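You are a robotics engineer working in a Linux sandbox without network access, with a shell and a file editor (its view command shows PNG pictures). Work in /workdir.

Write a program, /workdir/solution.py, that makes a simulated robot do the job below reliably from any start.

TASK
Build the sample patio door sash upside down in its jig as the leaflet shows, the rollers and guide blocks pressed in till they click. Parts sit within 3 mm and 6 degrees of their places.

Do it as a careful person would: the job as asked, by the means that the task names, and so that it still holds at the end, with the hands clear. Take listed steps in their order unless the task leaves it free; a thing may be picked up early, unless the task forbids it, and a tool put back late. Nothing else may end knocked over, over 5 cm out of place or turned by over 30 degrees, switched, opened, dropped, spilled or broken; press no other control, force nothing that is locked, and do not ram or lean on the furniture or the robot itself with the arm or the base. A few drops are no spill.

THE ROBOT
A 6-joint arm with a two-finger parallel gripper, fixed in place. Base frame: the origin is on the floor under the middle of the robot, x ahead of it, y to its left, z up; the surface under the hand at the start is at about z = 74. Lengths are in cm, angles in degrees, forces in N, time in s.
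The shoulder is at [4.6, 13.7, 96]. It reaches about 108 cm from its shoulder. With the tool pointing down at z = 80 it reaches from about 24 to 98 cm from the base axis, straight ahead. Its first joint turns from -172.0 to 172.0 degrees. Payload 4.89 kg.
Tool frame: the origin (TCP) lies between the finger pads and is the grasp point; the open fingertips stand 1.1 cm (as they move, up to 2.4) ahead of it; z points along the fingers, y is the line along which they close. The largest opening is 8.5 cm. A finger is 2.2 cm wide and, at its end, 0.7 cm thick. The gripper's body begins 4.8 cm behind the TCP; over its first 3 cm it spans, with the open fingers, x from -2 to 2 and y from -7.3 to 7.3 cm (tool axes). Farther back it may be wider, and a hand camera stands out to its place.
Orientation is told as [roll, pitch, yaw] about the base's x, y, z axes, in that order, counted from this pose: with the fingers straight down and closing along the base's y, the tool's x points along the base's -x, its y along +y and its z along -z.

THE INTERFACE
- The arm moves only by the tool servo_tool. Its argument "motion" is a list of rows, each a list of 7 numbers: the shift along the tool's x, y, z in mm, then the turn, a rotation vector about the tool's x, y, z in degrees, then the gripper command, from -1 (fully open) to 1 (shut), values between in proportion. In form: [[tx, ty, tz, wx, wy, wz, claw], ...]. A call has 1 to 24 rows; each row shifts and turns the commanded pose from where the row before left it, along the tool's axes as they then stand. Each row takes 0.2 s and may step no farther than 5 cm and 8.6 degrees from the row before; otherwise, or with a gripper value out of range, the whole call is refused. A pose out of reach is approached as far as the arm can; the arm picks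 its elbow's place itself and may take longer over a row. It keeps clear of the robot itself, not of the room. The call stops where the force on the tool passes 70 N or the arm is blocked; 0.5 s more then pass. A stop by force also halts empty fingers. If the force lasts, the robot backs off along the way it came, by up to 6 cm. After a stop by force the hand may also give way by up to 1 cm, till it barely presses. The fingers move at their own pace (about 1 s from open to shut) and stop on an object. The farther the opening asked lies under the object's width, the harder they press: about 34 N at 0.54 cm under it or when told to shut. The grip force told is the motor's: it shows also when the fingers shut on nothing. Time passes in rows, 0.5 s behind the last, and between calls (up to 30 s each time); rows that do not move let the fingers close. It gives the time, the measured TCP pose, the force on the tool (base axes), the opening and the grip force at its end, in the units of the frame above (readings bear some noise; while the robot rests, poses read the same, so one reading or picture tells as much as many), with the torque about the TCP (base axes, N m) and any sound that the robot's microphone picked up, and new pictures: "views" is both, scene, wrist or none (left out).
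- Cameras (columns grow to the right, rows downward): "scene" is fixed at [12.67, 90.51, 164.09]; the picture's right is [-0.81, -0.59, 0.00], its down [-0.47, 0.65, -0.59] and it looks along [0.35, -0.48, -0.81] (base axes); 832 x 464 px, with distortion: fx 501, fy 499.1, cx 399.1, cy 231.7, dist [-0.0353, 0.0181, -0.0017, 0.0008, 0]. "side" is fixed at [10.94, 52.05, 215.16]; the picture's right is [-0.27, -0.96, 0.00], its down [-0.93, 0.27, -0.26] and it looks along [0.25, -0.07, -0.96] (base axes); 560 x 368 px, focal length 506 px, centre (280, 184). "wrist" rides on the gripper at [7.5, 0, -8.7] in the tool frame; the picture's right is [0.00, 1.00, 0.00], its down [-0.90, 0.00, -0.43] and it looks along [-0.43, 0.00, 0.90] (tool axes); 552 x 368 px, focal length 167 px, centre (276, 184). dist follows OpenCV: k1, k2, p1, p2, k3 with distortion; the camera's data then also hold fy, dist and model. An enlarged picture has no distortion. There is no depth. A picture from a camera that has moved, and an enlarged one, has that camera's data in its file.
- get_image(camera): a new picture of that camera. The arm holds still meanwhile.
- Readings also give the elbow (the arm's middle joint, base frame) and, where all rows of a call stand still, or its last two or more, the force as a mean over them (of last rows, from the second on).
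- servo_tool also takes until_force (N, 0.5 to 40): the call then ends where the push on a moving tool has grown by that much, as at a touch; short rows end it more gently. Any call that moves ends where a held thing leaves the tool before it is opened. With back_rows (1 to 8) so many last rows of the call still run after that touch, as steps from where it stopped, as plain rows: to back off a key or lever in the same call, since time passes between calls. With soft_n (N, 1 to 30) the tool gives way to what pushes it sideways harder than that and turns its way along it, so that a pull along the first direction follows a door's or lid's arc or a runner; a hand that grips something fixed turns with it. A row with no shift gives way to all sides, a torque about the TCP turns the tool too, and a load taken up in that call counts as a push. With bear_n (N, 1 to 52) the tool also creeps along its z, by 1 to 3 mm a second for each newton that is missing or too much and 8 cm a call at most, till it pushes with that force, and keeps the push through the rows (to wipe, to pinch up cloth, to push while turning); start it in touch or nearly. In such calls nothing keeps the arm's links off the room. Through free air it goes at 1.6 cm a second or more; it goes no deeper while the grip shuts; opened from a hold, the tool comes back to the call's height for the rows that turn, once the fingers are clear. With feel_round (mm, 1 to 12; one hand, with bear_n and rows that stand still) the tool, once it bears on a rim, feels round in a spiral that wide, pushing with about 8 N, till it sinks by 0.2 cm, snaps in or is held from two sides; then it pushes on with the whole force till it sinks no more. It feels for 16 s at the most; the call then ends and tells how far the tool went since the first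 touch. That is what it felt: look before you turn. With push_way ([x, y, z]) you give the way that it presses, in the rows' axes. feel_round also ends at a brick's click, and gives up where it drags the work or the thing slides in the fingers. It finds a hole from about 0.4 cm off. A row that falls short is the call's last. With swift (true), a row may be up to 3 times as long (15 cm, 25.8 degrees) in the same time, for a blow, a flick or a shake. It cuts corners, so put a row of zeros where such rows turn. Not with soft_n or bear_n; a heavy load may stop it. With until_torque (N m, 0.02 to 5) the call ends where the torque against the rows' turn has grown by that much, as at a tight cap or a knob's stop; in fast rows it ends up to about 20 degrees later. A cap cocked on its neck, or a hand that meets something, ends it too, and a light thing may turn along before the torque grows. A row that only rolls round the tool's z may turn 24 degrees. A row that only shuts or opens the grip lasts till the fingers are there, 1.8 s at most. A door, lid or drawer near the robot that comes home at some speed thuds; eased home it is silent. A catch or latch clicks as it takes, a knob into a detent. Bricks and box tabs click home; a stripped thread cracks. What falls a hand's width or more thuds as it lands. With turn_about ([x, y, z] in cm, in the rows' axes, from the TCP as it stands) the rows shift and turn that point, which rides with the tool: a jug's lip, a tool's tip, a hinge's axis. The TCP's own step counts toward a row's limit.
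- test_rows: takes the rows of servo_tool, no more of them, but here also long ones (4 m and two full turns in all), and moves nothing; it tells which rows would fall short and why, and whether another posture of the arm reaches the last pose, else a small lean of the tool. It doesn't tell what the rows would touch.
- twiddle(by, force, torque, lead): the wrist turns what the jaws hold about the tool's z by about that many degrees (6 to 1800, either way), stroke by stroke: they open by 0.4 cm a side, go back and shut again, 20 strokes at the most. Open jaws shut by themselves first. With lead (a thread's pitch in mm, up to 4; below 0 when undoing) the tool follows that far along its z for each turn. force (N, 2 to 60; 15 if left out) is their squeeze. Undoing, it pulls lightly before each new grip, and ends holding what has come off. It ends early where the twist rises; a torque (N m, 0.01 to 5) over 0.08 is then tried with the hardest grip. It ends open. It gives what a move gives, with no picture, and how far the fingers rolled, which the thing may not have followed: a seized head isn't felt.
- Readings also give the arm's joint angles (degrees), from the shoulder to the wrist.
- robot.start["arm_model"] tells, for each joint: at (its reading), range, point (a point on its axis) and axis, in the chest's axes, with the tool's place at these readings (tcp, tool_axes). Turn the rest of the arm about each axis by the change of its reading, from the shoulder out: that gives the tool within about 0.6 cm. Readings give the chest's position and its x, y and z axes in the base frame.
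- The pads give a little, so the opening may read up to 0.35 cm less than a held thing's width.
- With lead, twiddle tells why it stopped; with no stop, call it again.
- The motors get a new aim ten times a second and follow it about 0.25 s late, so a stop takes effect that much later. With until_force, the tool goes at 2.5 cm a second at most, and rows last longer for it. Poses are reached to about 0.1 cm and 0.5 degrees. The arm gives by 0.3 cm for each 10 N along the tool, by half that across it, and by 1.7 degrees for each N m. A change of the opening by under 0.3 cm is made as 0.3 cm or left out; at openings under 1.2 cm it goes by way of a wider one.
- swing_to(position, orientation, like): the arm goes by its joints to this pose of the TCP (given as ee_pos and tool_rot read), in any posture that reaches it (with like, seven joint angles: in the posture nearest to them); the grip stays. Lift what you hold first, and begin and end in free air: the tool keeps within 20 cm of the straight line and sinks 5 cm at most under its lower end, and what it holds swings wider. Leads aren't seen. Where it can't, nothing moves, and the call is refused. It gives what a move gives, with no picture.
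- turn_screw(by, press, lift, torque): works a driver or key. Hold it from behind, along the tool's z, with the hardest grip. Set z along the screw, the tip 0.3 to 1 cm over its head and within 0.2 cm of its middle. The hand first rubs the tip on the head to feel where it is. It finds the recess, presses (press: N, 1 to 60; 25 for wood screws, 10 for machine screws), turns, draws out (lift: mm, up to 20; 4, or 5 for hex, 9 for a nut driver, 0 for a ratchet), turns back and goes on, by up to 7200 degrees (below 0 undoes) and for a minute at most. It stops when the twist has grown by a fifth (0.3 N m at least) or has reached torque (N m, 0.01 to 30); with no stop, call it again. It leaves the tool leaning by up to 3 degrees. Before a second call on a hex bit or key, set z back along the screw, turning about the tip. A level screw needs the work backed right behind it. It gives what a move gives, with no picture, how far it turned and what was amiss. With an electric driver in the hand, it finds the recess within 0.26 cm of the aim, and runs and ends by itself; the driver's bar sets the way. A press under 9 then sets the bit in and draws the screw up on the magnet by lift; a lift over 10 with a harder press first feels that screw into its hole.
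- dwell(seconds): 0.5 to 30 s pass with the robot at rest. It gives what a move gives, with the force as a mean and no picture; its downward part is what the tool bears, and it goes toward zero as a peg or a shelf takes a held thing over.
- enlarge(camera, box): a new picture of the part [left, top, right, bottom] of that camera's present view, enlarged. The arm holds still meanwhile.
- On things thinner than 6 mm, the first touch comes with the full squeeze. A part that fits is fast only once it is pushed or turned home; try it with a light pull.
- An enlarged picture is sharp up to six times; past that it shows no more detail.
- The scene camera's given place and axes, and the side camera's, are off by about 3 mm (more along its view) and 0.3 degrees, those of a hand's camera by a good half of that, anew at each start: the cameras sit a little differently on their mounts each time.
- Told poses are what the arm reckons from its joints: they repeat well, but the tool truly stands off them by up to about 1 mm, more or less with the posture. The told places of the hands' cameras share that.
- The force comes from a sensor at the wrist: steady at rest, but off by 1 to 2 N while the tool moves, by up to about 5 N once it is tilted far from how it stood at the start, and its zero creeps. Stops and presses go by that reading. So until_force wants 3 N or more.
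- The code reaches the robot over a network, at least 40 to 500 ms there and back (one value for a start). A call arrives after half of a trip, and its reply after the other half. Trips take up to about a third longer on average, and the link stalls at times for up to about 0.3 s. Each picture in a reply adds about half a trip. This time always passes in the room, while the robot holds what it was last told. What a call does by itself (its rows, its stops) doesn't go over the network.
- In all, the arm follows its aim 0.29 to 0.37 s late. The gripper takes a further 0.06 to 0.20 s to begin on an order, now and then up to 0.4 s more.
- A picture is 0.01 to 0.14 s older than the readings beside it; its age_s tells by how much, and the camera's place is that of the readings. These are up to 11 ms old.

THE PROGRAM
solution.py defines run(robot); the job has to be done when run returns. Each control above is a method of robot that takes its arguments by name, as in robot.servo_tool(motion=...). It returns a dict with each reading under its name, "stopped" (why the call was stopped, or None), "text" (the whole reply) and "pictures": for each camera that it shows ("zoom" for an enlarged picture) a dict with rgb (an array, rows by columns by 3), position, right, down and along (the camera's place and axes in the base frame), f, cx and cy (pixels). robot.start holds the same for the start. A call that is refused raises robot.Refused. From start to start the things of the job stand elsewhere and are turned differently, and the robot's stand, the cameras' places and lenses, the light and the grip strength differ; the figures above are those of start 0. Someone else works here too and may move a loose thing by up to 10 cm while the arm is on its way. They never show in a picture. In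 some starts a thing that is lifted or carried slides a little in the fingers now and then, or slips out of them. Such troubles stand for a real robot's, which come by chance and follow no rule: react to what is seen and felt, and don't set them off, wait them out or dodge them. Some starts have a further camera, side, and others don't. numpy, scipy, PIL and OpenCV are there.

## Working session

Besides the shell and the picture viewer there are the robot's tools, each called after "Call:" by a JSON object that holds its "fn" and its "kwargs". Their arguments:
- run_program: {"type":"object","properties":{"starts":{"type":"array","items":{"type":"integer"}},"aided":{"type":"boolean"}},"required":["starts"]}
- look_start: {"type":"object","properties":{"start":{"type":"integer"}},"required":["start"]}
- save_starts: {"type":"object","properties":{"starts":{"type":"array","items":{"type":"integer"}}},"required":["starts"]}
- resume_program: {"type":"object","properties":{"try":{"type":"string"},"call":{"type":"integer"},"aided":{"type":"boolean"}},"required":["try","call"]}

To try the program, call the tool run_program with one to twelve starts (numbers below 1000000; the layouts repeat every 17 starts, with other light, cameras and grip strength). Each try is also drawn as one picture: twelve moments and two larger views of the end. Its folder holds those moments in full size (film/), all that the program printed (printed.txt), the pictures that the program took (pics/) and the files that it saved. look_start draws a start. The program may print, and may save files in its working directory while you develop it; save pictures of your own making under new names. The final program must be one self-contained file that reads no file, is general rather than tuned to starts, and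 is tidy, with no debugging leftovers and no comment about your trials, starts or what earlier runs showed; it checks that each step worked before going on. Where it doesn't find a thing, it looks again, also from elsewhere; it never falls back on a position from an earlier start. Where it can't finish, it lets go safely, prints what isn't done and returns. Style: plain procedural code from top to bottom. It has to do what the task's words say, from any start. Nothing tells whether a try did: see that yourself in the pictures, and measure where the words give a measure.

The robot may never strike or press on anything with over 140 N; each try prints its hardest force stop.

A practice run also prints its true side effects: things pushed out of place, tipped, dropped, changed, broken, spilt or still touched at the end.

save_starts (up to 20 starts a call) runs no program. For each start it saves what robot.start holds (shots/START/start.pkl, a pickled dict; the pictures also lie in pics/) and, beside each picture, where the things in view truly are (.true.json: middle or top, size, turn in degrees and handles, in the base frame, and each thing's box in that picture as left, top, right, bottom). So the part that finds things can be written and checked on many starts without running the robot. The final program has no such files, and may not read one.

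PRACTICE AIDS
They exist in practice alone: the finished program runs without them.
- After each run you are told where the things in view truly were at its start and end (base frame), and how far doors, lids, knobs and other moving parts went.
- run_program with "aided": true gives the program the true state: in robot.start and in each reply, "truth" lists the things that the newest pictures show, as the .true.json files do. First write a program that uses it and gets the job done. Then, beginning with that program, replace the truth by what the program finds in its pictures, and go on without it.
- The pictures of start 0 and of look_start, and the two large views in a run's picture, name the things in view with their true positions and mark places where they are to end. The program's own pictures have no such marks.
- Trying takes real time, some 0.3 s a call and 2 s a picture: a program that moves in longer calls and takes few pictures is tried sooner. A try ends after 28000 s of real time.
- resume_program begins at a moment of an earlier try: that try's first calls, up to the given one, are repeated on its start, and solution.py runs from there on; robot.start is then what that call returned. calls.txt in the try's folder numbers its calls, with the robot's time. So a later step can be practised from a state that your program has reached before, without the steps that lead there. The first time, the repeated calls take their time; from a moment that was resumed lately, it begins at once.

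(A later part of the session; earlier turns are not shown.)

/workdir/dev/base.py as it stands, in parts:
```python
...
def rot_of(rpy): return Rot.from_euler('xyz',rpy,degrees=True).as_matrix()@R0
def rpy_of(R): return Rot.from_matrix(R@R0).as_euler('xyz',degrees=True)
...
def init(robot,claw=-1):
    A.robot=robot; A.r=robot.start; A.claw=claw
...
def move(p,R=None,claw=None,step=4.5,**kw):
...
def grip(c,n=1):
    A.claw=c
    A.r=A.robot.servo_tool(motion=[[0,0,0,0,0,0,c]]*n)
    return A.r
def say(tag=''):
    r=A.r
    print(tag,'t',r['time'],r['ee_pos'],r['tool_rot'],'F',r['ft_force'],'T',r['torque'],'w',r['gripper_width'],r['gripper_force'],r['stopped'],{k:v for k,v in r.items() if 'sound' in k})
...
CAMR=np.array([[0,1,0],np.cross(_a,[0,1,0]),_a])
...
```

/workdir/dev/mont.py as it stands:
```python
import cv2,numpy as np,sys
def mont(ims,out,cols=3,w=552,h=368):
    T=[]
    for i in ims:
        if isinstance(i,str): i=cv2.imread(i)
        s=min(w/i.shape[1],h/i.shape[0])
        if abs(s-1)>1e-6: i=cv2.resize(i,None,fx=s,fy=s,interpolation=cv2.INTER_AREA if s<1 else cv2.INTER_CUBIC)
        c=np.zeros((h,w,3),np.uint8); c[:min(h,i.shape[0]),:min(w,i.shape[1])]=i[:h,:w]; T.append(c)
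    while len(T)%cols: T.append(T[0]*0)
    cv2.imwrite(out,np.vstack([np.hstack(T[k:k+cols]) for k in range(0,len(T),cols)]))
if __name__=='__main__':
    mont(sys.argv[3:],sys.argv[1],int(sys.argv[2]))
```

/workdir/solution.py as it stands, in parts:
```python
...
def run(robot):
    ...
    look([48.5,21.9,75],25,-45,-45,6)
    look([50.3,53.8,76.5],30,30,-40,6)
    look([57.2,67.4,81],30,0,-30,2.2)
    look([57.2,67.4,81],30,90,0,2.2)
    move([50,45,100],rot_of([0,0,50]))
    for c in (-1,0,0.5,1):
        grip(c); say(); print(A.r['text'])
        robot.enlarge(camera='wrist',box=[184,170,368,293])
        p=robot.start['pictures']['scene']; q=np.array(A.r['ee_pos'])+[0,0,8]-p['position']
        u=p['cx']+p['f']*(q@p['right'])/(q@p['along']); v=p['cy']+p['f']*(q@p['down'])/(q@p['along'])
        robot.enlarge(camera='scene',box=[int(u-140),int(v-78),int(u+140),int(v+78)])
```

```bash
cd /workdir; cat > /tmp/ortho.py <<'EOF'
import sys,re,glob,json; sys.path.insert(0,'dev')
from base import *
from mont import mont
def load(f):
    w=json.load(open(f.replace('.png','.json'))); w['img']=cv2.imread(f); return w
def ortho(w,c,yaw,z,sx,sy,s=60):
    a=np.radians(yaw); ex=np.array([np.cos(a),np.sin(a),0]); ey=np.array([np.sin(a),-np.cos(a),0])
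    u,v=np.meshgrid((np.arange(int(sx*s))+.5)/s-sx/2,(np.arange(int(sy*s))+.5)/s-sy/2)
    P=np.array([c[0],c[1],z])+u[...,None]*ex+v[...,None]*ey-w['position']
    d=P@w['along']
    return cv2.remap(w['img'],(P@w['right']/d*w['f']+w['cx']-.5).astype('f4'),(P@w['down']/d*w['f']+w['cy']-.5).astype('f4'),cv2.INTER_CUBIC)
def peaks(im,axis,c,hw,s,L,thr=3):
    from scipy.signal import find_peaks
    from scipy.ndimage import gaussian_filter1d as g
    im=im.astype(float)
    if axis==0: m=int(im.shape[0]/2+c*s); p=im[m-int(hw*s):m+int(hw*s)].mean(0)
    else: m=int(im.shape[1]/2+c*s); p=im[:,m-int(hw*s):m+int(hw*s)].mean(1)
    d=np.linalg.norm(g(p,1.5,axis=0,order=1),axis=1); k,_=find_peaks(d,prominence=thr)
    return [(round((i+.5+(d[i-1]-d[i+1])/(2*(d[i-1]-2*d[i]+d[i+1])))/s-L/2,3),int(d[i])) for i in k]
if __name__=='__main__':
    F=sorted(glob.glob('runs/005_start0/pics/*zoom.png')); G=sorted(glob.glob('runs/004_start0/pics/*zoom.png'))
    def show(n,w,c,yaw,z,sx,sy,xs=(),ys=(),thr=2):
        im=ortho(w,c,yaw,z,sx,sy,80)
        print(n)
        for y in xs: print('  along at',y,[(float(a),b) for a,b in peaks(im,0,y,.15,80,sx,thr)])
        for x in ys: print('  across at',x,[(float(a),b) for a,b in peaks(im,1,x,.15,80,sy,thr)])
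        return im
    o=[]
    o.append(show('head end',load(F[6]),[45.7,60.4],88,77.2,7,4,[0,.6],[-.6,2]))
    o.append(show('rr a',load(F[8]),[43.3-.12*8.5,39.2-8.5],83,78.4,10,4,[0],[-1.4,2]))
    o.append(show('rr b',load(F[9]),[43.3-.12*3,39.2-3],83,78.4,12,4,[0],[-2,3]))
    o.append(show('rr c',load(F[10]),[43.3+.12*3,39.2+3],83,78.4,12,4,[0],[-3,2]))
    o.append(show('stile',load(G[19]),[67.4,34.1],73,86,5,4,[0,1.1],[0,1.4]))
    o.append(show('stile',load(G[18]),[62.5,19],-43,86,5,4,[0,1.1],[0,1.4]))
    o.append(show('roller',load(G[15]),[48.5,21.9],-135,75.4,7,5,[-1.,0],[0,2]))
    o.append(show('guide',load(G[16]),[49.2,15.1],136,76.2,4,4,[0],[0],1))
    o.append(show('seal',load(G[17]),[43.3,3.6],-63,76.4,5,4,[0],[0],1))
    o.append(show('peg',load(G[20]),[50.3,53.8],32,79,4,4,[0],[0],1))
    o.append(show('jig',load(F[0]),[57.3,29.5],90,74.8,12,11,[0,2,3.8],[-3.5,1,5]))
    o.append(show('jig',load(F[2]),[57.3,50],90,74.8,12,11,[0,2,3.8],[3.5,-1,-5]))
    mont(o,'pics/a.png',4,414,276)
EOF
python3 /tmp/ortho.py; cp /tmp/ortho.py dev/ortho.py
```

```text
head end
  along at 0 [(-2.174, 16), (-2.12, 5), (-1.454, 23), (-1.403, 16), (-1.352, 12), (-1.249, 14), (0.189, 5), (0.288, 7), (0.492, 30), (0.544, 8)]
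  along at 0.6 [(-2.172, 18), (-2.117, 5), (-1.456, 17), (-1.351, 12), (-1.258, 13), (0.292, 8), (0.491, 4), (0.543, 2)]
  across at -0.6 [(-1.278, 2), (-1.149, 27), (-0.713, 11), (-0.574, 21), (0.648, 4), (0.857, 6), (0.902, 7), (0.989, 5), (1.39, 4), (1.435, 8)]
  across at 2 [(-1.162, 27), (-0.258, 11), (-0.195, 40), (0.459, 29), (0.547, 5), (1.381, 6), (1.424, 6)]
rr a
  along at 0 [(-2.902, 17), (-2.054, 10), (-1.991, 7), (-1.929, 21), (-1.12, 2), (-0.784, 3), (-0.576, 14), (0.541, 28), (4.838, 2), (4.979, 5)]
  across at -1.4 [(-1.29, 2), (-1.146, 23), (-0.547, 26), (0.839, 8), (1.443, 14)]
  across at 2 [(-1.147, 15), (-0.584, 17), (-0.512, 50), (0.678, 9), (0.804, 10), (1.445, 7)]
rr b
  along at 0 [(-5.002, 12), (-4.808, 8), (-4.463, 11), (-2.858, 2), (-0.047, 4), (1.18, 33), (4.445, 3), (4.569, 25), (4.84, 10), (5.956, 35)]
  across at -2 [(-1.382, 2), (-1.086, 16), (-0.526, 11), (-0.453, 46), (0.709, 6), (0.861, 10), (0.94, 6), (1.506, 14)]
  across at 3 [(-1.246, 3), (-1.085, 20), (-0.538, 10), (-0.486, 48), (0.79, 6), (0.907, 17), (1.518, 4)]
rr c
  along at 0 [(-5.906, 37), (-4.805, 12), (-4.625, 7), (-3.883, 3), (-1.137, 18), (-0.012, 26), (4.336, 3), (4.507, 18), (5.032, 14)]
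  across at -3 [(-1.254, 2), (-1.036, 22), (-0.445, 35), (0.821, 4), (0.946, 11), (1.556, 6)]
  across at 2 [(-1.298, 3), (-1.039, 13), (-0.477, 18), (-0.416, 49), (0.775, 10), (0.902, 9), (0.99, 3), (1.559, 9)]
stile
  along at 0 [(-1.573, 16), (-0.812, 12), (-0.742, 44), (0.747, 12), (0.849, 11), (1.11, 11)]
  along at 1.1 [(-1.559, 21), (1.621, 32)]
  across at 0 [(-1.128, 21), (-0.665, 22), (-0.451, 13), (0.854, 39), (0.992, 5), (1.46, 18), (1.605, 2)]
  across at 1.4 [(-1.143, 31), (-0.217, 18), (0.515, 17), (1.442, 39)]
stile
  along at 0 [(-1.405, 17), (-0.644, 20), (-0.382, 9), (0.883, 43), (1.014, 7), (1.285, 8)]
  along at 1.1 [(-1.395, 34), (1.789, 18)]
  across at 0 [(-1.348, 6), (-0.88, 10), (-0.745, 11), (-0.565, 4), (0.742, 37), (0.793, 12), (1.244, 12)]
  across at 1.4 [(-1.353, 25), (-0.424, 7), (0.304, 10), (1.233, 22)]
roller
  along at -1.0 [(-2.648, 19), (2.356, 31), (2.479, 6)]
  along at 0 [(-2.633, 19), (-0.49, 3), (-0.419, 41), (0.146, 39), (2.368, 27), (2.493, 8)]
  across at 0 [(-2.005, 5), (-1.828, 22), (-0.283, 20), (0.269, 24), (0.365, 28), (1.706, 15), (1.772, 31)]
  across at 2 [(-2.032, 7), (-1.854, 29), (0.278, 18), (0.583, 17)]
guide
  along at 0 [(-1.224, 41), (0.726, 2), (0.95, 6), (1.193, 14), (1.489, 2)]
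  across at 0 [(-1.935, 1), (-1.438, 2), (-1.324, 20), (-1.098, 2), (-0.886, 10), (1.066, 44)]
seal
  along at 0 [(-1.932, 10), (-1.791, 13), (-1.703, 27), (-1.593, 3), (1.753, 14)]
  across at 0 [(-1.551, 1), (-0.79, 1), (-0.642, 7), (0.492, 5), (0.827, 6), (0.95, 4), (1.007, 6), (1.43, 12), (1.52, 4)]
peg
  along at 0 [(-1.851, 2), (-0.685, 15), (-0.389, 21), (0.903, 25), (1.13, 6), (1.568, 8)]
  across at 0 [(-1.149, 6), (-0.748, 9), (-0.498, 8), (0.744, 16), (0.836, 7), (1.852, 2)]
jig
  along at 0 [(-1.03, 8), (-0.008, 22), (0.207, 12), (1.28, 11), (1.477, 23), (1.741, 4)]
  along at 2 [(-1.011, 10), (-0.213, 3), (0.001, 8), (0.212, 9), (1.302, 5), (1.484, 12)]
  along at 3.8 [(-0.984, 8), (0.032, 14), (0.245, 10), (1.422, 8), (1.515, 22), (1.684, 8), (1.783, 13), (1.995, 18)]
  across at -3.5 []
  across at 1 [(-3.045, 10), (-1.354, 11), (-1.156, 8), (4.16, 16), (4.308, 5)]
  across at 5 [(-3.054, 9), (-1.433, 8), (-1.236, 6), (-0.254, 2), (-0.166, 23), (0.579, 3), (2.72, 7), (2.882, 11), (3.105, 11), (4.172, 22), (4.346, 5), (4.756, 3)]
jig
  along at 0 [(-1.269, 4), (-1.137, 3), (3.872, 3), (3.994, 9), (4.257, 13), (4.509, 17), (5.718, 16)]
  along at 2 [(4.046, 4), (4.248, 10), (4.52, 9), (5.596, 12), (5.733, 4)]
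  along at 3.8 [(-1.238, 2), (-1.04, 9), (3.843, 16), (4.021, 17), (4.283, 14), (4.531, 14), (5.606, 3), (5.746, 6)]
  across at 3.5 [(-3.579, 2), (-3.032, 7), (-1.781, 2), (-1.436, 9), (-1.239, 6), (-0.157, 34), (0.049, 9), (2.747, 3), (2.879, 15), (2.963, 4), (3.102, 9), (4.182, 11), (4.345, 5)]
  across at -1 [(-3.292, 2), (-3.018, 8), (-2.955, 3), (-1.393, 5), (-0.197, 3), (-0.133, 25), (0.074, 3), (0.276, 2), (2.769, 15), (2.897, 11), (3.158, 6), (4.227, 8)]
  across at -5 [(-2.983, 11)]
```

View /workdir/pics/a.png

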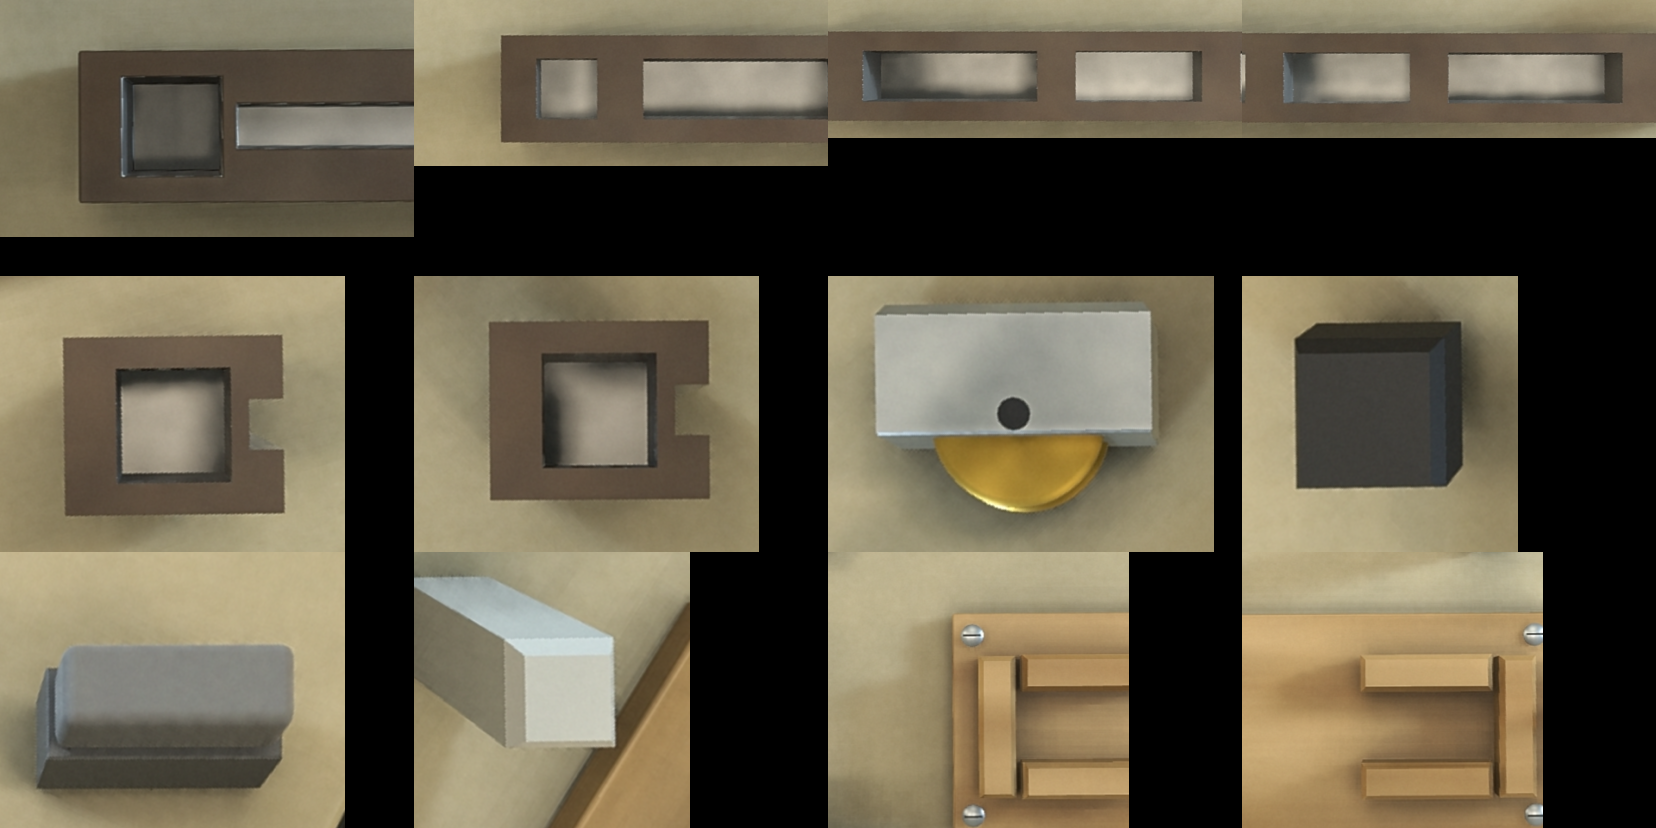

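```bash
mkdir -p /workdir/src; cd /workdir; cat > dev/fitlib.py <<'EOF'
import numpy as np, cv2, json, glob, pickle
from scipy.spatial.transform import Rotation as Rot
from scipy.ndimage import gaussian_filter1d
def frame(pos=(0,0,0),rv=(0,0,0)):
    T=np.eye(4); T[:3,:3]=Rot.from_rotvec(rv,degrees=True).as_matrix(); T[:3,3]=pos; return T
def apply(T,P): return np.asarray(P,float)@T[:3,:3].T+T[:3,3]
inv=np.linalg.inv
def unit(v): return v/np.linalg.norm(v,axis=-1,keepdims=True)
def rect(hx,hy,cx=0,cy=0): return np.array([[cx+hx,cy+hy],[cx-hx,cy+hy],[cx-hx,cy-hy],[cx+hx,cy-hy]],float)
def loft(*levels):
    rings=[np.c_[o,np.full(len(o),z)] for z,o in levels]
    sides=[unit(np.cross(np.roll(a,-1,0)-a,b-a)) for a,b in zip(rings,rings[1:])]
    up=np.tile([0,0,1.],(len(rings[0]),1)); faces=[-up]+sides+[up]
    E=[np.stack([r,np.roll(r,-1,0),faces[i],faces[i+1]],1) for i,r in enumerate(rings)]
    E+=[np.stack([a,b,n,np.roll(n,1,0)],1) for a,b,n in zip(rings,rings[1:],sides)]
    N=np.vstack(sides+[[[0,0,-1],[0,0,1]]]); V=np.vstack(rings)
    return dict(edges=np.vstack(E),solids=[np.c_[N,(N@V.T).max(1)]])
def rim(o,z,s=1):
    r=np.c_[o,np.full(len(o),z)]; up=np.tile([0,0,s*1.],(len(r),1))
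    return dict(edges=np.stack([r,np.roll(r,-1,0),up,up],1),solids=[])
def join(*S): return dict(edges=np.vstack([s['edges'] for s in S]),solids=sum([s['solids'] for s in S],[]))
def moved(s,T):
    E=s['edges']@T[:3,:3].T; E[:,:2]+=T[:3,3]
    so=[]
    for h in s['solids']:
        n=h[:,:3]@T[:3,:3].T; so.append(np.c_[n,h[:,3]+n@T[:3,3]])
    return dict(edges=E,solids=so)
def hidden(P,eye,solids):
    out=np.zeros(len(P),bool)
    for h in solids:
        a=P@h[:,:3].T-h[:,3]; b=h[:,:3]@eye-h[:,3]
        t=a/np.where(np.abs(a-b)<1e-9,1e-9,a-b)
        enter=np.where(a>0,np.where(b>0,2,t),0).max(1); leave=np.where((a<=0)&(b>0),t,1).min(1)
        out|=enter<leave
    return out
def load(f):
    w=json.load(open(f.replace('.png','.json'))); T=np.eye(4); T[:3,:3]=np.array([w['right'],w['down'],w['along']]).T; T[:3,3]=w['position']
    return dict(img=cv2.imread(f)[...,::-1].astype('f4'),T=T,f=w['f'],c=np.array([w['cx'],w['cy']])-.5)
def project(v,P):
    q=(P-v['T'][:3,3])@v['T'][:3,:3]
    return q[...,:2]/np.maximum(q[...,2:],1e-3)*v['f']+v['c']
def match(v,shape,T,reach,blockers=(),piece=0.4):
    s=moved(shape,T); E=s['edges']; eye=v['T'][:3,3]
    L=np.linalg.norm(E[:,1]-E[:,0],axis=1); n=np.maximum(1,np.round(L/piece)).astype(int)
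    e=np.repeat(np.arange(len(E)),n); t=(np.arange(len(e))-np.repeat(np.cumsum(n)-n,n)+.5)/n[e]
    P=E[e,0]+t[:,None]*(E[e,1]-E[e,0]); ray=unit(eye-P)
    d1,d2=(ray*E[e,2]).sum(1),(ray*E[e,3]).sum(1)
    ok=(np.maximum(d1,d2)>0.03)&~hidden(P+0.02*(E[e,2]+E[e,3]),eye,s['solids']+list(blockers))
    half=(E[e,1]-E[e,0])/n[e,None]*0.4
    uv=project(v,P); tan=project(v,P+half)-uv
    h,w=v['img'].shape[:2]
    ok&=(uv[:,0]>4)&(uv[:,0]<w-5)&(uv[:,1]>4)&(uv[:,1]<h-5)&(np.linalg.norm(tan,axis=1)>0.5)
    e,t,uv,tan,sil=e[ok],t[ok],uv[ok],tan[ok],(d1*d2<0)[ok]
    if not len(e): return None
    nor=unit(tan)[:,::-1]*[1,-1]
    k=np.arange(-reach-3,reach+3.1,0.5)
    G=uv[:,None,None]+k[None,:,None,None]*nor[:,None,None]+np.linspace(-1,1,7)[None,None,:,None]*tan[:,None,None]
    G=G.reshape(len(e),-1,2).astype('f4')
    prof=cv2.remap(v['img'],G[...,0],G[...,1],cv2.INTER_LINEAR,borderMode=cv2.BORDER_REPLICATE).reshape(len(e),len(k),7,3).mean(2)
    g=np.linalg.norm(gaussian_filter1d(prof,1.6,axis=1,order=1),axis=2)*2
    pk=(g[:,1:-1]>=g[:,:-2])&(g[:,1:-1]>g[:,2:])&(np.abs(k[1:-1])<=reach)
    sc=pk*g[:,1:-1]**.6*np.exp(-(k[1:-1]/reach)**2*1.2)
    j=sc.argmax(1)+1; i=np.arange(len(e)); a,b,c=g[i,j-1],g[i,j],g[i,j+1]
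    off=k[j]+0.25*(a-c)/np.minimum(a-2*b+c,-1e-6)
    wt=(sc.max(1)>0)*b**2/(b**2+6**2)
    return dict(e=e,t=t,uv=uv+off[:,None]*nor,nor=nor,w=wt,off=off,g=b,sil=sil)
def resid(v,shape,T,m):
    E=shape['edges']; P=apply(T,E[m['e'],0]+m['t'][:,None]*(E[m['e'],1]-E[m['e'],0]))
    return ((project(v,P)-m['uv'])*m['nor']).sum(1)
def fit(scene,x0,sigma,reaches,verbose=True):
    x=np.array(x0,float); sigma=np.array(sigma,float)
    for reach in reaches:
        M=[match(v,s,T,reach) for v,s,T in scene(x)]
        f=lambda x:np.concatenate([resid(v,s,T,m) for (v,s,T),m in zip(scene(x),M) if m])
        w0=np.concatenate([m['w'] for m in M if m]); r=f(x)
        J=np.stack([(f(x+d*1e-3)-r)/1e-3 for d in np.eye(len(x))],1); dx=x*0
        for it in range(8):
            w=w0/(1+((r+J@dx)/max(reach*0.15,0.4))**2)
            H=J.T@(J*w[:,None])+np.diag(sigma**-2.)
            dx=-np.linalg.solve(H,J.T@(w*r)+(x-x0)/sigma**2)
        x+=dx
    if verbose: print('med res',np.median(np.abs(r+J@dx)[w0>.5]).round(3),'n',len(r))
    return x,np.sqrt(np.diag(inv(H)))
def draw(v,items,k=1,reach=2):
    im=cv2.resize(np.ascontiguousarray(v['img'][...,::-1]).clip(0,255).astype('u1'),None,fx=k,fy=k,interpolation=cv2.INTER_CUBIC)
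    for s,T in items:
        m=match(v,s,T,reach,piece=0.2)
        if not m: continue
        for p in m['uv']-m['off'][:,None]*m['nor']:
            cv2.circle(im,tuple(np.round(((p+.5)*k-.5)*16).astype(int)),14,(0,0,255),-1,cv2.LINE_AA,4)
    return im
EOF
cat > /tmp/t.py <<'EOF'
import sys; sys.path.insert(0,'dev')
from fitlib import *
from mont import mont
F=[load(f) for f in sorted(glob.glob('runs/005_start0/pics/*zoom.png'))]; G=[load(f) for f in sorted(glob.glob('runs/004_start0/pics/*zoom.png'))]
def tri(views,pts):
    A=np.zeros((3,3));b=np.zeros(3)
    for v,p in zip(views,pts):
        d=unit(v['T'][:3,:3]@np.r_[(np.array(p)-v['c'])/v['f'],1]); M=np.eye(3)-np.outer(d,d); A+=M; b+=M@v['T'][:3,3]
    return np.linalg.solve(A,b).round(2)
print('board corner',tri([F[0],F[1]],[(251,106),(801-552,96)]),tri([F[0],F[1],F[4]],[(254,315),(807-552,264),(966-552,556-368)]))
print('board corner',tri([F[2],F[3]],[(1532-1104,106),(444,464-368)]),tri([F[2],F[3]],[(1518-1104,315),(403,632-368)]))
print('side block top',tri([F[0],F[1]],[(435,152),(993-552,165)]),tri([F[0],F[1]],[(433,177),(989-552,186)]))
print('end block top',tri([F[0],F[1]],[(280,154),(833-552,167)]),tri([F[0],F[1]],[(303,154),(857-552,167)]))
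im=[cv2.resize(np.ascontiguousarray(F[i]['img'][70:330,230:480,::-1]).astype('u1'),None,fx=3,fy=3,interpolation=cv2.INTER_CUBIC) for i in (0,1)]
cv2.imwrite('pics/a.png',np.hstack(im))
EOF
python3 /tmp/t.py
```

```text
board corner [54.33 28.54 74.69] [63.14 28.54 74.8 ]
board corner [54.27 56.41 74.75] [63.06 56.47 74.87]
side block top [56.19 35.94 76.33] [57.14 35.96 76.39]
end block top [56.27 29.74 76.34] [56.27 30.67 76.34]
```

View /workdir/pics/a.png

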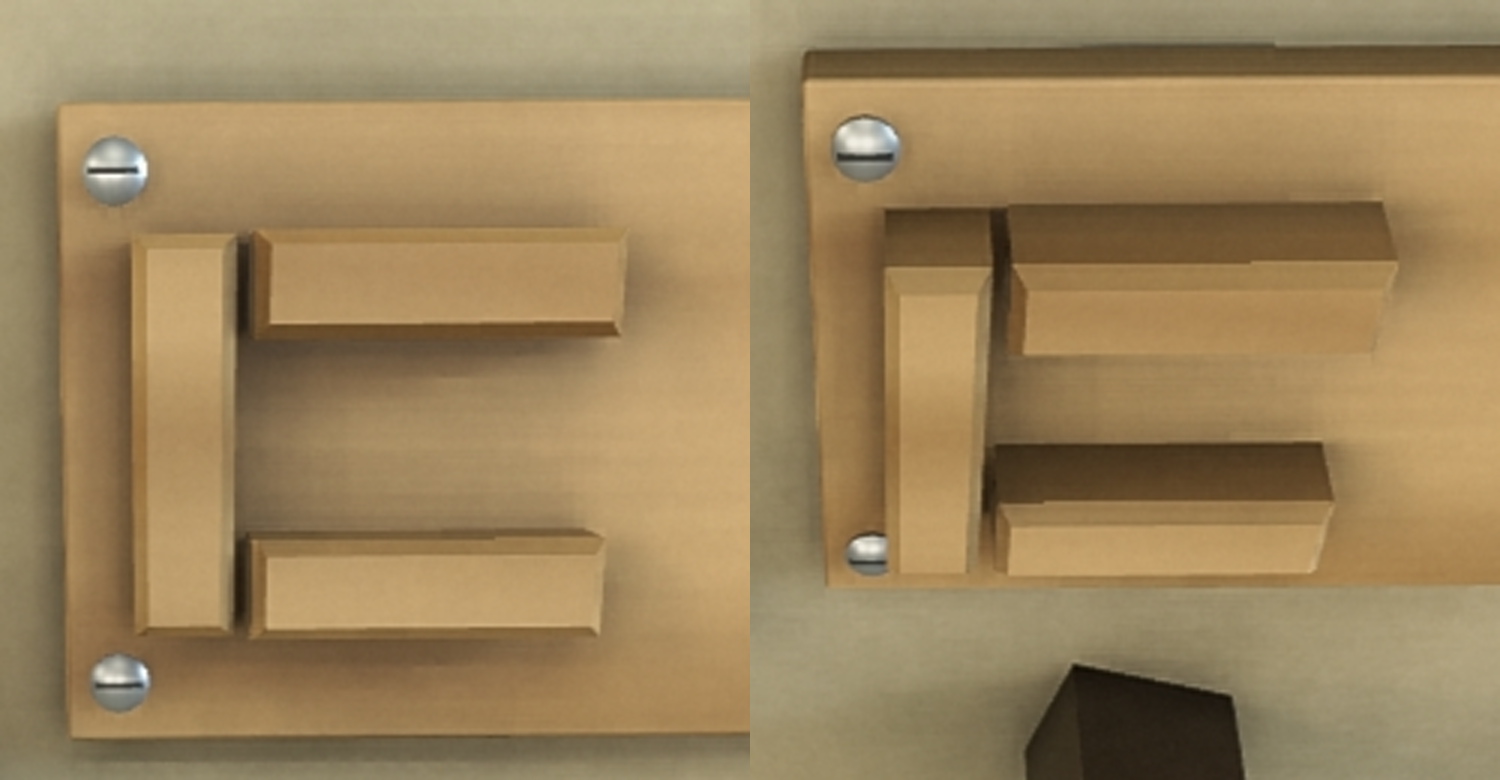

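```bash
cd /workdir; cat > /tmp/t.py <<'EOF'
import sys,re; sys.path.insert(0,'dev')
from fitlib import *
from mont import mont
from base import rot_of
np.set_printoptions(precision=3,suppress=True,linewidth=160)
F=[load(f) for f in sorted(glob.glob('runs/005_start0/pics/*zoom.png'))]
L=[l for l in open('runs/005_start0/printed.txt') if l.startswith(' t ')]
a=unit(np.array([-0.4305,0,0.9026])); M0=np.eye(4); M0[:3,:3]=np.array([[0,1,0],np.cross(a,[0,1,0]),a]).T; M0[:3,3]=[7.5,0,-8.75]
for v,l in zip(F,L):
    q=re.findall(r'\[[^\]]*\]',l); T=np.eye(4); T[:3,3]=eval(q[0]); T[:3,:3]=rot_of(eval(q[1])); v['Tee']=T@M0; v['Tc']=v['T']
def jig(d):
    bx,by,bz,top,ch,cz,ex0,ex1,ey,sx0,sx1,sy0,sy1=d
    S=[loft((0,rect(bx,by)),(bz,rect(bx,by)))]
    def blk(x0,x1,y0,y1):
        hx,hy,cx,cy=abs(x1-x0)/2,abs(y1-y0)/2,(x0+x1)/2,(y0+y1)/2
        return loft((bz,rect(hx,hy,cx,cy)),(top-cz,rect(hx,hy,cx,cy)),(top,rect(hx-ch,hy-ch,cx,cy)))
    for s in (1,-1):
        S.append(blk(s*ex0,s*ex1,-ey,ey))
        for t in (1,-1): S.append(blk(s*sx0,s*sx1,t*sy0,t*sy1))
    return join(*S)
head=join(loft((0,rect(11.5,1.3)),(3.2,rect(11.5,1.3))),rim(rect(8.83,.36),3.2),rim(rect(.84,.84,9.9),3.2),rim(rect(.84,.84,-9.9),3.2))
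def rrail(d):
    return join(loft((0,rect(11.5,1.3)),(4.4,rect(11.5,1.3))),rim(rect(d[0],d[1]),4.4),*[rim(rect(d[2],d[3],s*d[4]),4.4) for s in(1,-1)],*[rim(rect(d[5],d[5],s*d[6]),4.4) for s in(1,-1)])
for key in ('Tc','Tee'):
  def scene(x):
    V=[dict(v,T=v[key]@frame(x[:3],x[3:6])) for v in F]
    J=jig(x[9:22]); TJ=frame([x[6],x[7],74],[0,0,x[8]])
    TH=frame([x[22],x[23],74],[0,0,x[24]]); TR=frame([x[25],x[26],74],[0,0,x[27]]); RR=rrail(x[28:])
    return [(V[i],J,TJ) for i in range(5)]+[(V[i],head,TH) for i in (5,6,7,18)]+[(V[i],RR,TR) for i in range(8,13)]
  x0=[0]*6+[58.7,42.5,90]+[14,4.4,.8,2.4,.2,.3,11.6,13,2.7,6.4,11.4,1.35,2.75]+[46,69.7,-92,43.3,39.2,-97]+[1.83,.73,2.53,.73,5.5,.73,9.9]
  x,sd=fit(scene,x0,[.3]*3+[.3]*3+[1,1,3]+[.05]*13+[1]*6+[.05]*7,[12,8,5,3,2,2])
  print(key,'mount',x[:6],sd[:6]);print('jig',x[6:9],x[9:22]);print(x[22:28],x[28:])
  print([ (round(float(np.median(np.abs(m['off'][m['w']>.5]))),2)) for m in [match(v,s,T,3) for v,s,T in scene(x)]])
mont([draw(v,[(s,T)]) for v,s,T in scene(x)][:9],'pics/a.png')
EOF
python3 /tmp/t.py
```

```text
Traceback (most recent call last):
  File "/tmp/t.py", line 31, in <module>
    x,sd=fit(scene,x0,[.3]*3+[.3]*3+[1,1,3]+[.05]*13+[1]*6+[.05]*7,[12,8,5,3,2,2])
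         ~~~^^^^^^^^^^^^^^^^^^^^^^^^^^^^^^^^^^^^^^^^^^^^^^^^^^^^^^^^^^^^^^^^^^^^^^
  File "/workdir/dev/fitlib.py", line 73, in fit
    M=[match(v,s,T,reach) for v,s,T in scene(x)]
                                       ~~~~~^^^
  File "/tmp/t.py", line 26, in scene
    V=[dict(v,T=v[key]@frame(x[:3],x[3:6])) for v in F]
                ~^^^^^
KeyError: 'Tc'
```

View /workdir/pics/a.png

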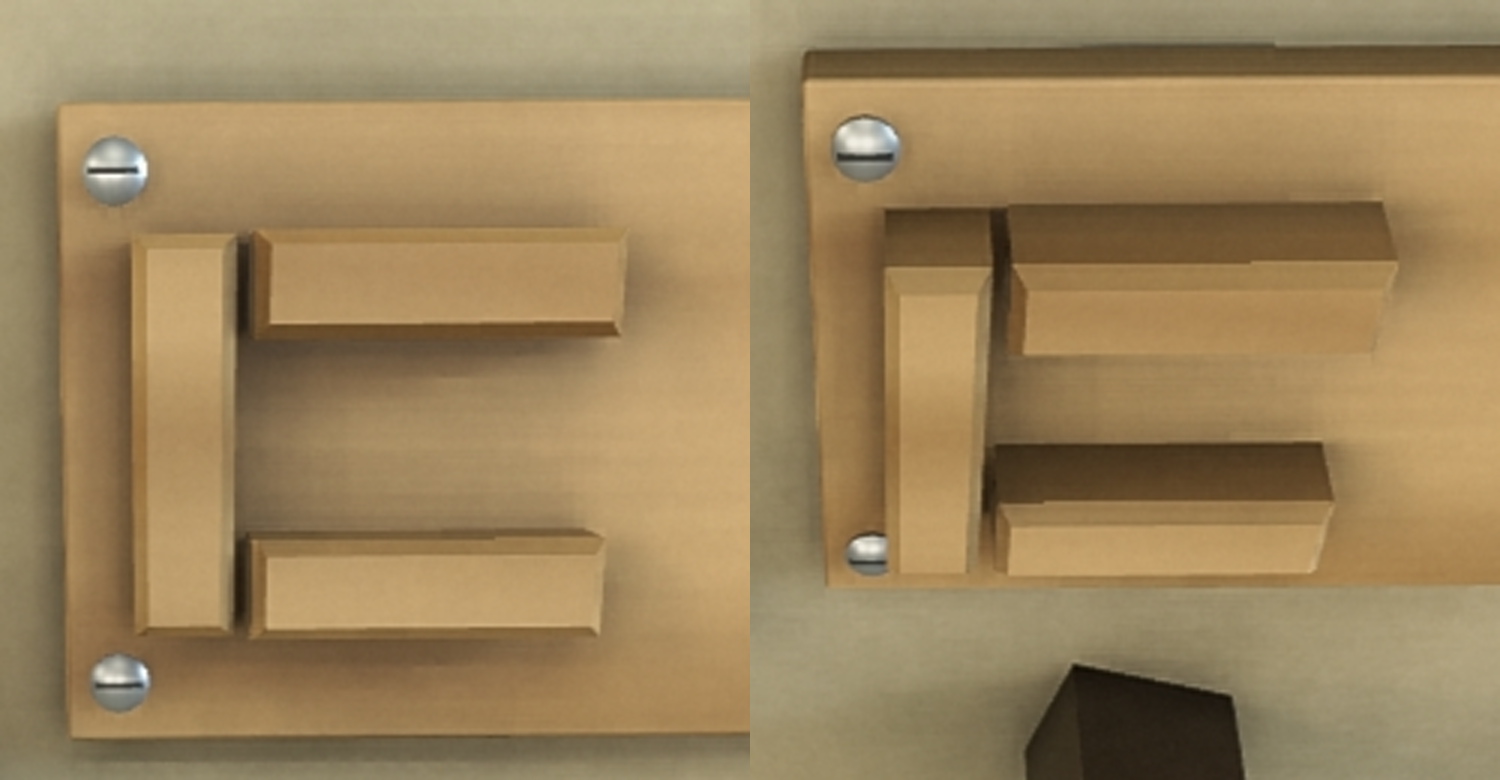

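```bash
cd /workdir; sed -i 's/for v in F\]$/for v in F[:19]]/' /tmp/t.py; python3 /tmp/t.py
```

```text
med res 0.271 n 2787
Tc mount [ 0.001  0.033 -0.121  0.116 -0.054  0.387] [0.014 0.016 0.014 0.039 0.029 0.018]
jig [58.664 42.516 90.014] [14.007  4.46   0.777  2.477  0.198  0.317 11.583 13.     2.701  6.322 11.339  1.347  2.752]
[ 46.125  69.799 -92.18   43.491  39.221 -97.399] [1.836 0.7   2.55  0.663 5.498 0.705 9.885]
[0.2, 0.28, 0.24, 0.35, 0.39, 0.55, 0.92, 0.64, 0.19, 0.26, 0.18, 0.39, 0.39, 0.32]
med res 0.355 n 2765
Tee mount [-0.089 -0.037 -0.184 -0.006  0.132  0.366] [0.015 0.017 0.015 0.04  0.03  0.02 ]
jig [58.558 42.489 90.076] [14.006  4.452  0.843  2.528  0.192  0.322 11.517 13.008  2.694  6.296 11.351  1.348  2.744]
[ 46.01   69.733 -92.129  43.41   39.165 -97.31 ] [1.845 0.702 2.551 0.672 5.519 0.689 9.868]
[0.15, 0.6, 0.27, 0.89, 0.31, 0.54, 0.64, 0.54, 0.16, 2.14, 0.36, 0.28, 1.32, 0.92]
```

View /workdir/pics/a.png

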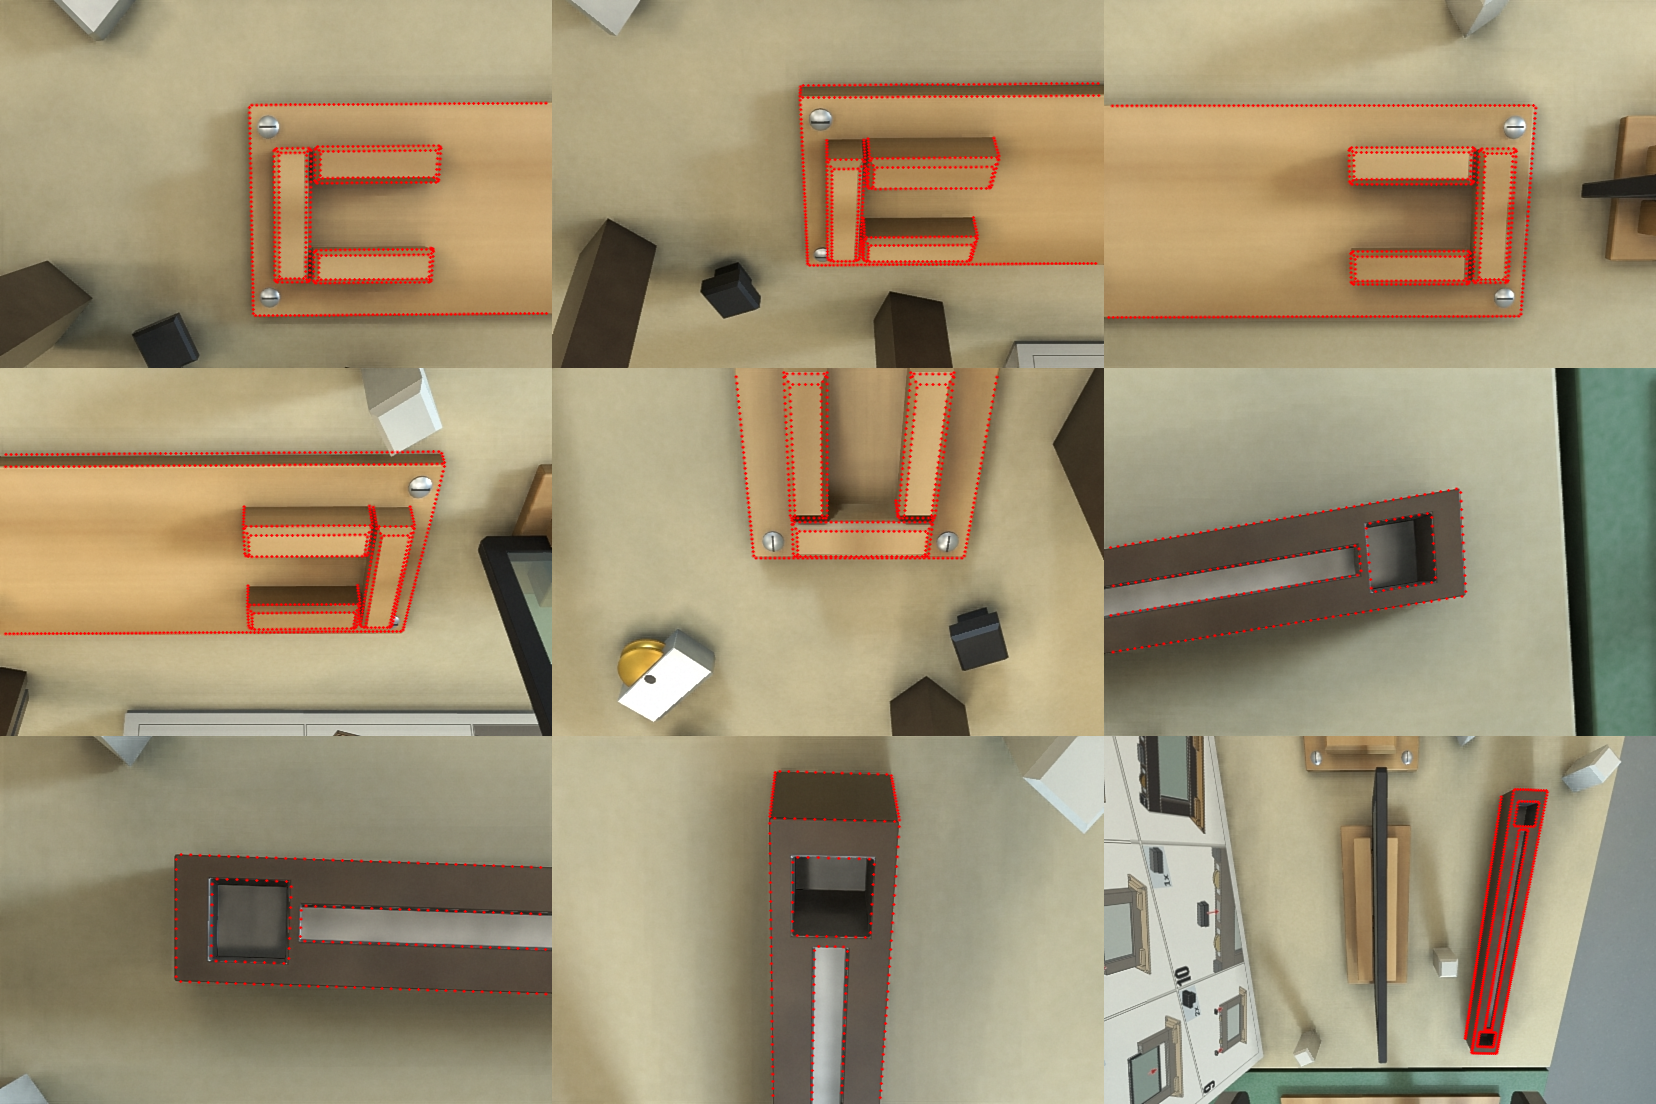

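```bash
cd /workdir; df -h . | tail -1
cat dev/base.py > solution.py; cat >> solution.py <<'EOF'
def cam():
    p=A.robot.enlarge(camera='wrist',box=[230,150,322,211])['pictures']['zoom']
    C=np.array([p['right'],p['down'],p['along']]).T; R=C@CAMR
    return p['position']-R@np.array([7.5,0,-8.75]),R
def run(robot):
    np.set_printoptions(precision=3,suppress=True,linewidth=160)
    init(robot)
    move([58.6,42.5,95],rot_of([0,0,90]))
    p0,R0_=cam(); print(p0,rpy_of(R0_),A.r['ee_pos'],A.r['tool_rot'])
    def rel(*rows):
        nonlocal p0,R0_
        A.r=robot.servo_tool(motion=[list(r)+[A.claw] for r in rows])
        p,R=cam(); print(np.sum(rows,0),'->',R0_.T@(p-p0)*10,Rot.from_matrix(R0_.T@R).as_rotvec(degrees=True),'ee-cam',(A.r['ee_pos']-p)*10,A.r['tool_rot']-rpy_of(R)); p0,R0_=p,R
    rel([0]*6); rel([0]*6)
    for r in ([.3,0,0,0,0,0],[.3,0,0,0,0,0],[-.3,0,0,0,0,0],[0,.3,0,0,0,0],[0,-.3,0,0,0,0],[1,1,0,0,0,0],[-1,-1,0,0,0,0],[0,0,0,.2,0,0],[0,0,0,0,.2,0],[0,0,0,0,0,.2],[0,0,0,-.2,-.2,-.2],[0,0,20,0,0,0],[0,0,20,0,0,0],[0,0,5,0,0,0],[0,0,-20,0,0,0],[0,0,20,0,0,0]):
        rel(r)
    rel([0]*6)
    rel([0,0,-10,0,0,0],[0,0,-10,0,0,0],[0]*6,[0]*6)
    rel([0,0,10,0,0,0],[0,0,10,0,0,0],[0]*6,[0]*6)
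    move([55,10,92],rot_of([0,0,0]))
    for c in (-1,-0.5,0,0.5,0.75,1):
        grip(c); move([52,7,78])
        A.r=robot.servo_tool(motion=[[0,0,2,0,0,0,c]]*20,until_force=4); say(f'touch {c}')
        print(cam()[0]); move([52,7,80])
    print(A.r['text'])
EOF
```

```text
/dev/vda        252G  1.5G   80G   2% /
```

Call:
{"fn": "run_program", "kwargs": {"starts": [0], "aided": true}}

```text
start 0: the program ran to its end; ended at 90 s after 75 calls; force stops 0; side effects: none; picture: runs/006_start0/film.png
truly, at the start (base frame, cm): head rail middle [46.0, 69.7, 75.6], turned -92.0 degrees; corner peg middle [51.1, 71.7, 76.5], turned 2.0 degrees; corner peg middle [50.3, 53.8, 76.5], turned 32.0 degrees; corner peg middle [41.0, 56.9, 76.5], turned -129.0 degrees; corner peg middle [64.7, 80.7, 76.5], turned 114.0 degrees; sash stile middle [62.5, 19.0, 80.0], turned -43.0 degrees; sash stile middle [67.4, 34.1, 80.0], turned 73.0 degrees; acrylic pane middle [57.2, 67.4, 81.5], turned -90.0 degrees; roller rail middle [43.3, 39.2, 76.2], turned -97.0 degrees; dust seal middle [43.3, 3.6, 75.2], turned -63.0 degrees; sash roller middle [48.5, 21.9, 74.7], turned -135.0 degrees; guide block middle [64.1, 24.6, 75.1], turned 112.0 degrees; sash roller middle [78.2, 35.8, 74.7], turned -90.0 degrees; guide block middle [49.2, 15.1, 75.1], turned 136.0 degrees; oil bottle middle [67.0, -4.3, 78.9], turned -90.0 degrees; track brush middle [63.7, -10.3, 78.3], turned -90.0 degrees
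truly, at the end (base frame, cm): head rail middle [46.0, 69.7, 75.6], turned -92.0 degrees; corner peg middle [51.1, 71.7, 76.5], turned 2.0 degrees; corner peg middle [50.3, 53.8, 76.5], turned 32.0 degrees; corner peg middle [41.0, 56.9, 76.5], turned -129.0 degrees; corner peg middle [64.7, 80.7, 76.5], turned 114.0 degrees; sash stile middle [62.5, 19.0, 80.0], turned -43.0 degrees; sash stile middle [67.4, 34.1, 80.0], turned 73.0 degrees; acrylic pane middle [57.2, 67.4, 81.5], turned -90.0 degrees; roller rail middle [43.3, 39.2, 76.2], turned -97.0 degrees; dust seal middle [43.3, 3.6, 75.2], turned -63.0 degrees; sash roller middle [48.5, 21.9, 74.7], turned -135.0 degrees; guide block middle [64.1, 24.6, 75.1], turned 112.0 degrees; sash roller middle [78.2, 35.8, 74.7], turned -90.0 degrees; guide block middle [49.2, 15.1, 75.1], turned 136.0 degrees; oil bottle middle [67.0, -4.3, 78.9], turned -90.0 degrees; track brush middle [63.7, -10.3, 78.3], turned -90.0 degrees
45 -0.255 -0.125] [-0.036  0.101 -0.024]
[0 0 0 0 0 0] -> [-0.    -0.008 -0.111] [ 0.007 -0.001 -0.001] ee-cam [-0.553 -0.255 -0.136] [-0.029  0.102 -0.025]
[  0   0 -20   0   0   0] -> [  0.035   0.141 -19.72 ] [-0.002 -0.018 -0.022] ee-cam [-0.622 -0.085 -0.256] [-0.031  0.12  -0.047]
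[ 0  0 20  0  0  0] -> [ 0.152 -0.035 19.603] [0.007 0.005 0.011] ee-cam [-0.847  0.026 -0.453] [-0.024  0.115 -0.036]
touch -1 t 50.5 [52.11, 7.07, 75.1] [-0.1, 0.0, 0.3] F [-0.2, 0.4, 1.7] T [-0.02, -0.02, 0.03] w 8.52 0.5 stopped in row 17: the force on the tool changed by as much as was asked; the commanded pose now lies on the row's line, as far along as the tool got {}
[52.186  7.082 75.098]
touch -0.5 t 58.6 [51.99, 7.03, 75.8] [-0.1, 0.0, 0.3] F [-0.5, 0.1, 2.0] T [0.01, -0.06, 0.0] w 6.43 0.3 stopped in row 14: the force on the tool changed by as much as was asked; the commanded pose now lies on the row's line, as far along as the tool got {}
[52.079  7.056 75.791]
touch 0 t 66.1 [52.0, 7.0, 76.24] [-0.1, 0.0, 0.3] F [-0.2, 0.1, 1.5] T [0.02, 0.0, 0.0] w 4.24 0.1 stopped in row 11: the force on the tool changed by as much as was asked; the commanded pose now lies on the row's line, as far along as the tool got {}
[52.059  7.015 76.24 ]
touch 0.5 t 73.5 [52.03, 6.97, 76.42] [-0.1, 0.0, 0.3] F [-0.2, -0.3, 1.0] T [0.06, 0.0, 0.01] w 2.11 0.1 stopped in row 11: the force on the tool changed by as much as was asked; the commanded pose now lies on the row's line, as far along as the tool got {}
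[52.097  6.988 76.419]
touch 0.75 t 80.5 [52.07, 7.03, 76.45] [-0.1, 0.0, 0.3] F [-0.5, 0.0, 1.1] T [0.02, -0.06, 0.01] w 1.03 0.0 stopped in row 10: the force on the tool changed by as much as was asked; the commanded pose now lies on the row's line, as far along as the tool got {}
[52.128  7.019 76.441]
touch 1 t 87.9 [52.09, 7.04, 76.41] [0.0, 0.0, 0.3] F [-0.4, -0.3, 1.1] T [0.04, -0.03, 0.02] w 0.0 24.7 stopped in row 10: the force on the tool changed by as much as was asked; the commanded pose now lies on the row's line, as far along as the tool got {}
[52.14   7.029 76.402]
time: 89.5
ee_pos: [51.92, 6.97, 79.99]
tool_rot: [0.0, 0.0, 0.3]
ft_force: [0.0, 0.2, -0.1]
torque: [-0.03, 0.03, -0.01]
gripper_width: 0.0
gripper_force: 25.0
joint angles: [-8.1, 17.1, 0.0, 128.8, 145.9, 90.0, -8.4]
elbow: [18.4, -1.11, 136.6]
joints allow a turn about the tool's z of: [180.0, -160.0]
chest position: [-0.01, 0.01, 96.0]
chest axes: [[1.0, 0.0, 0.0], [0.0, 1.0, 0.0], [0.0, 0.0, 1.0]]
```

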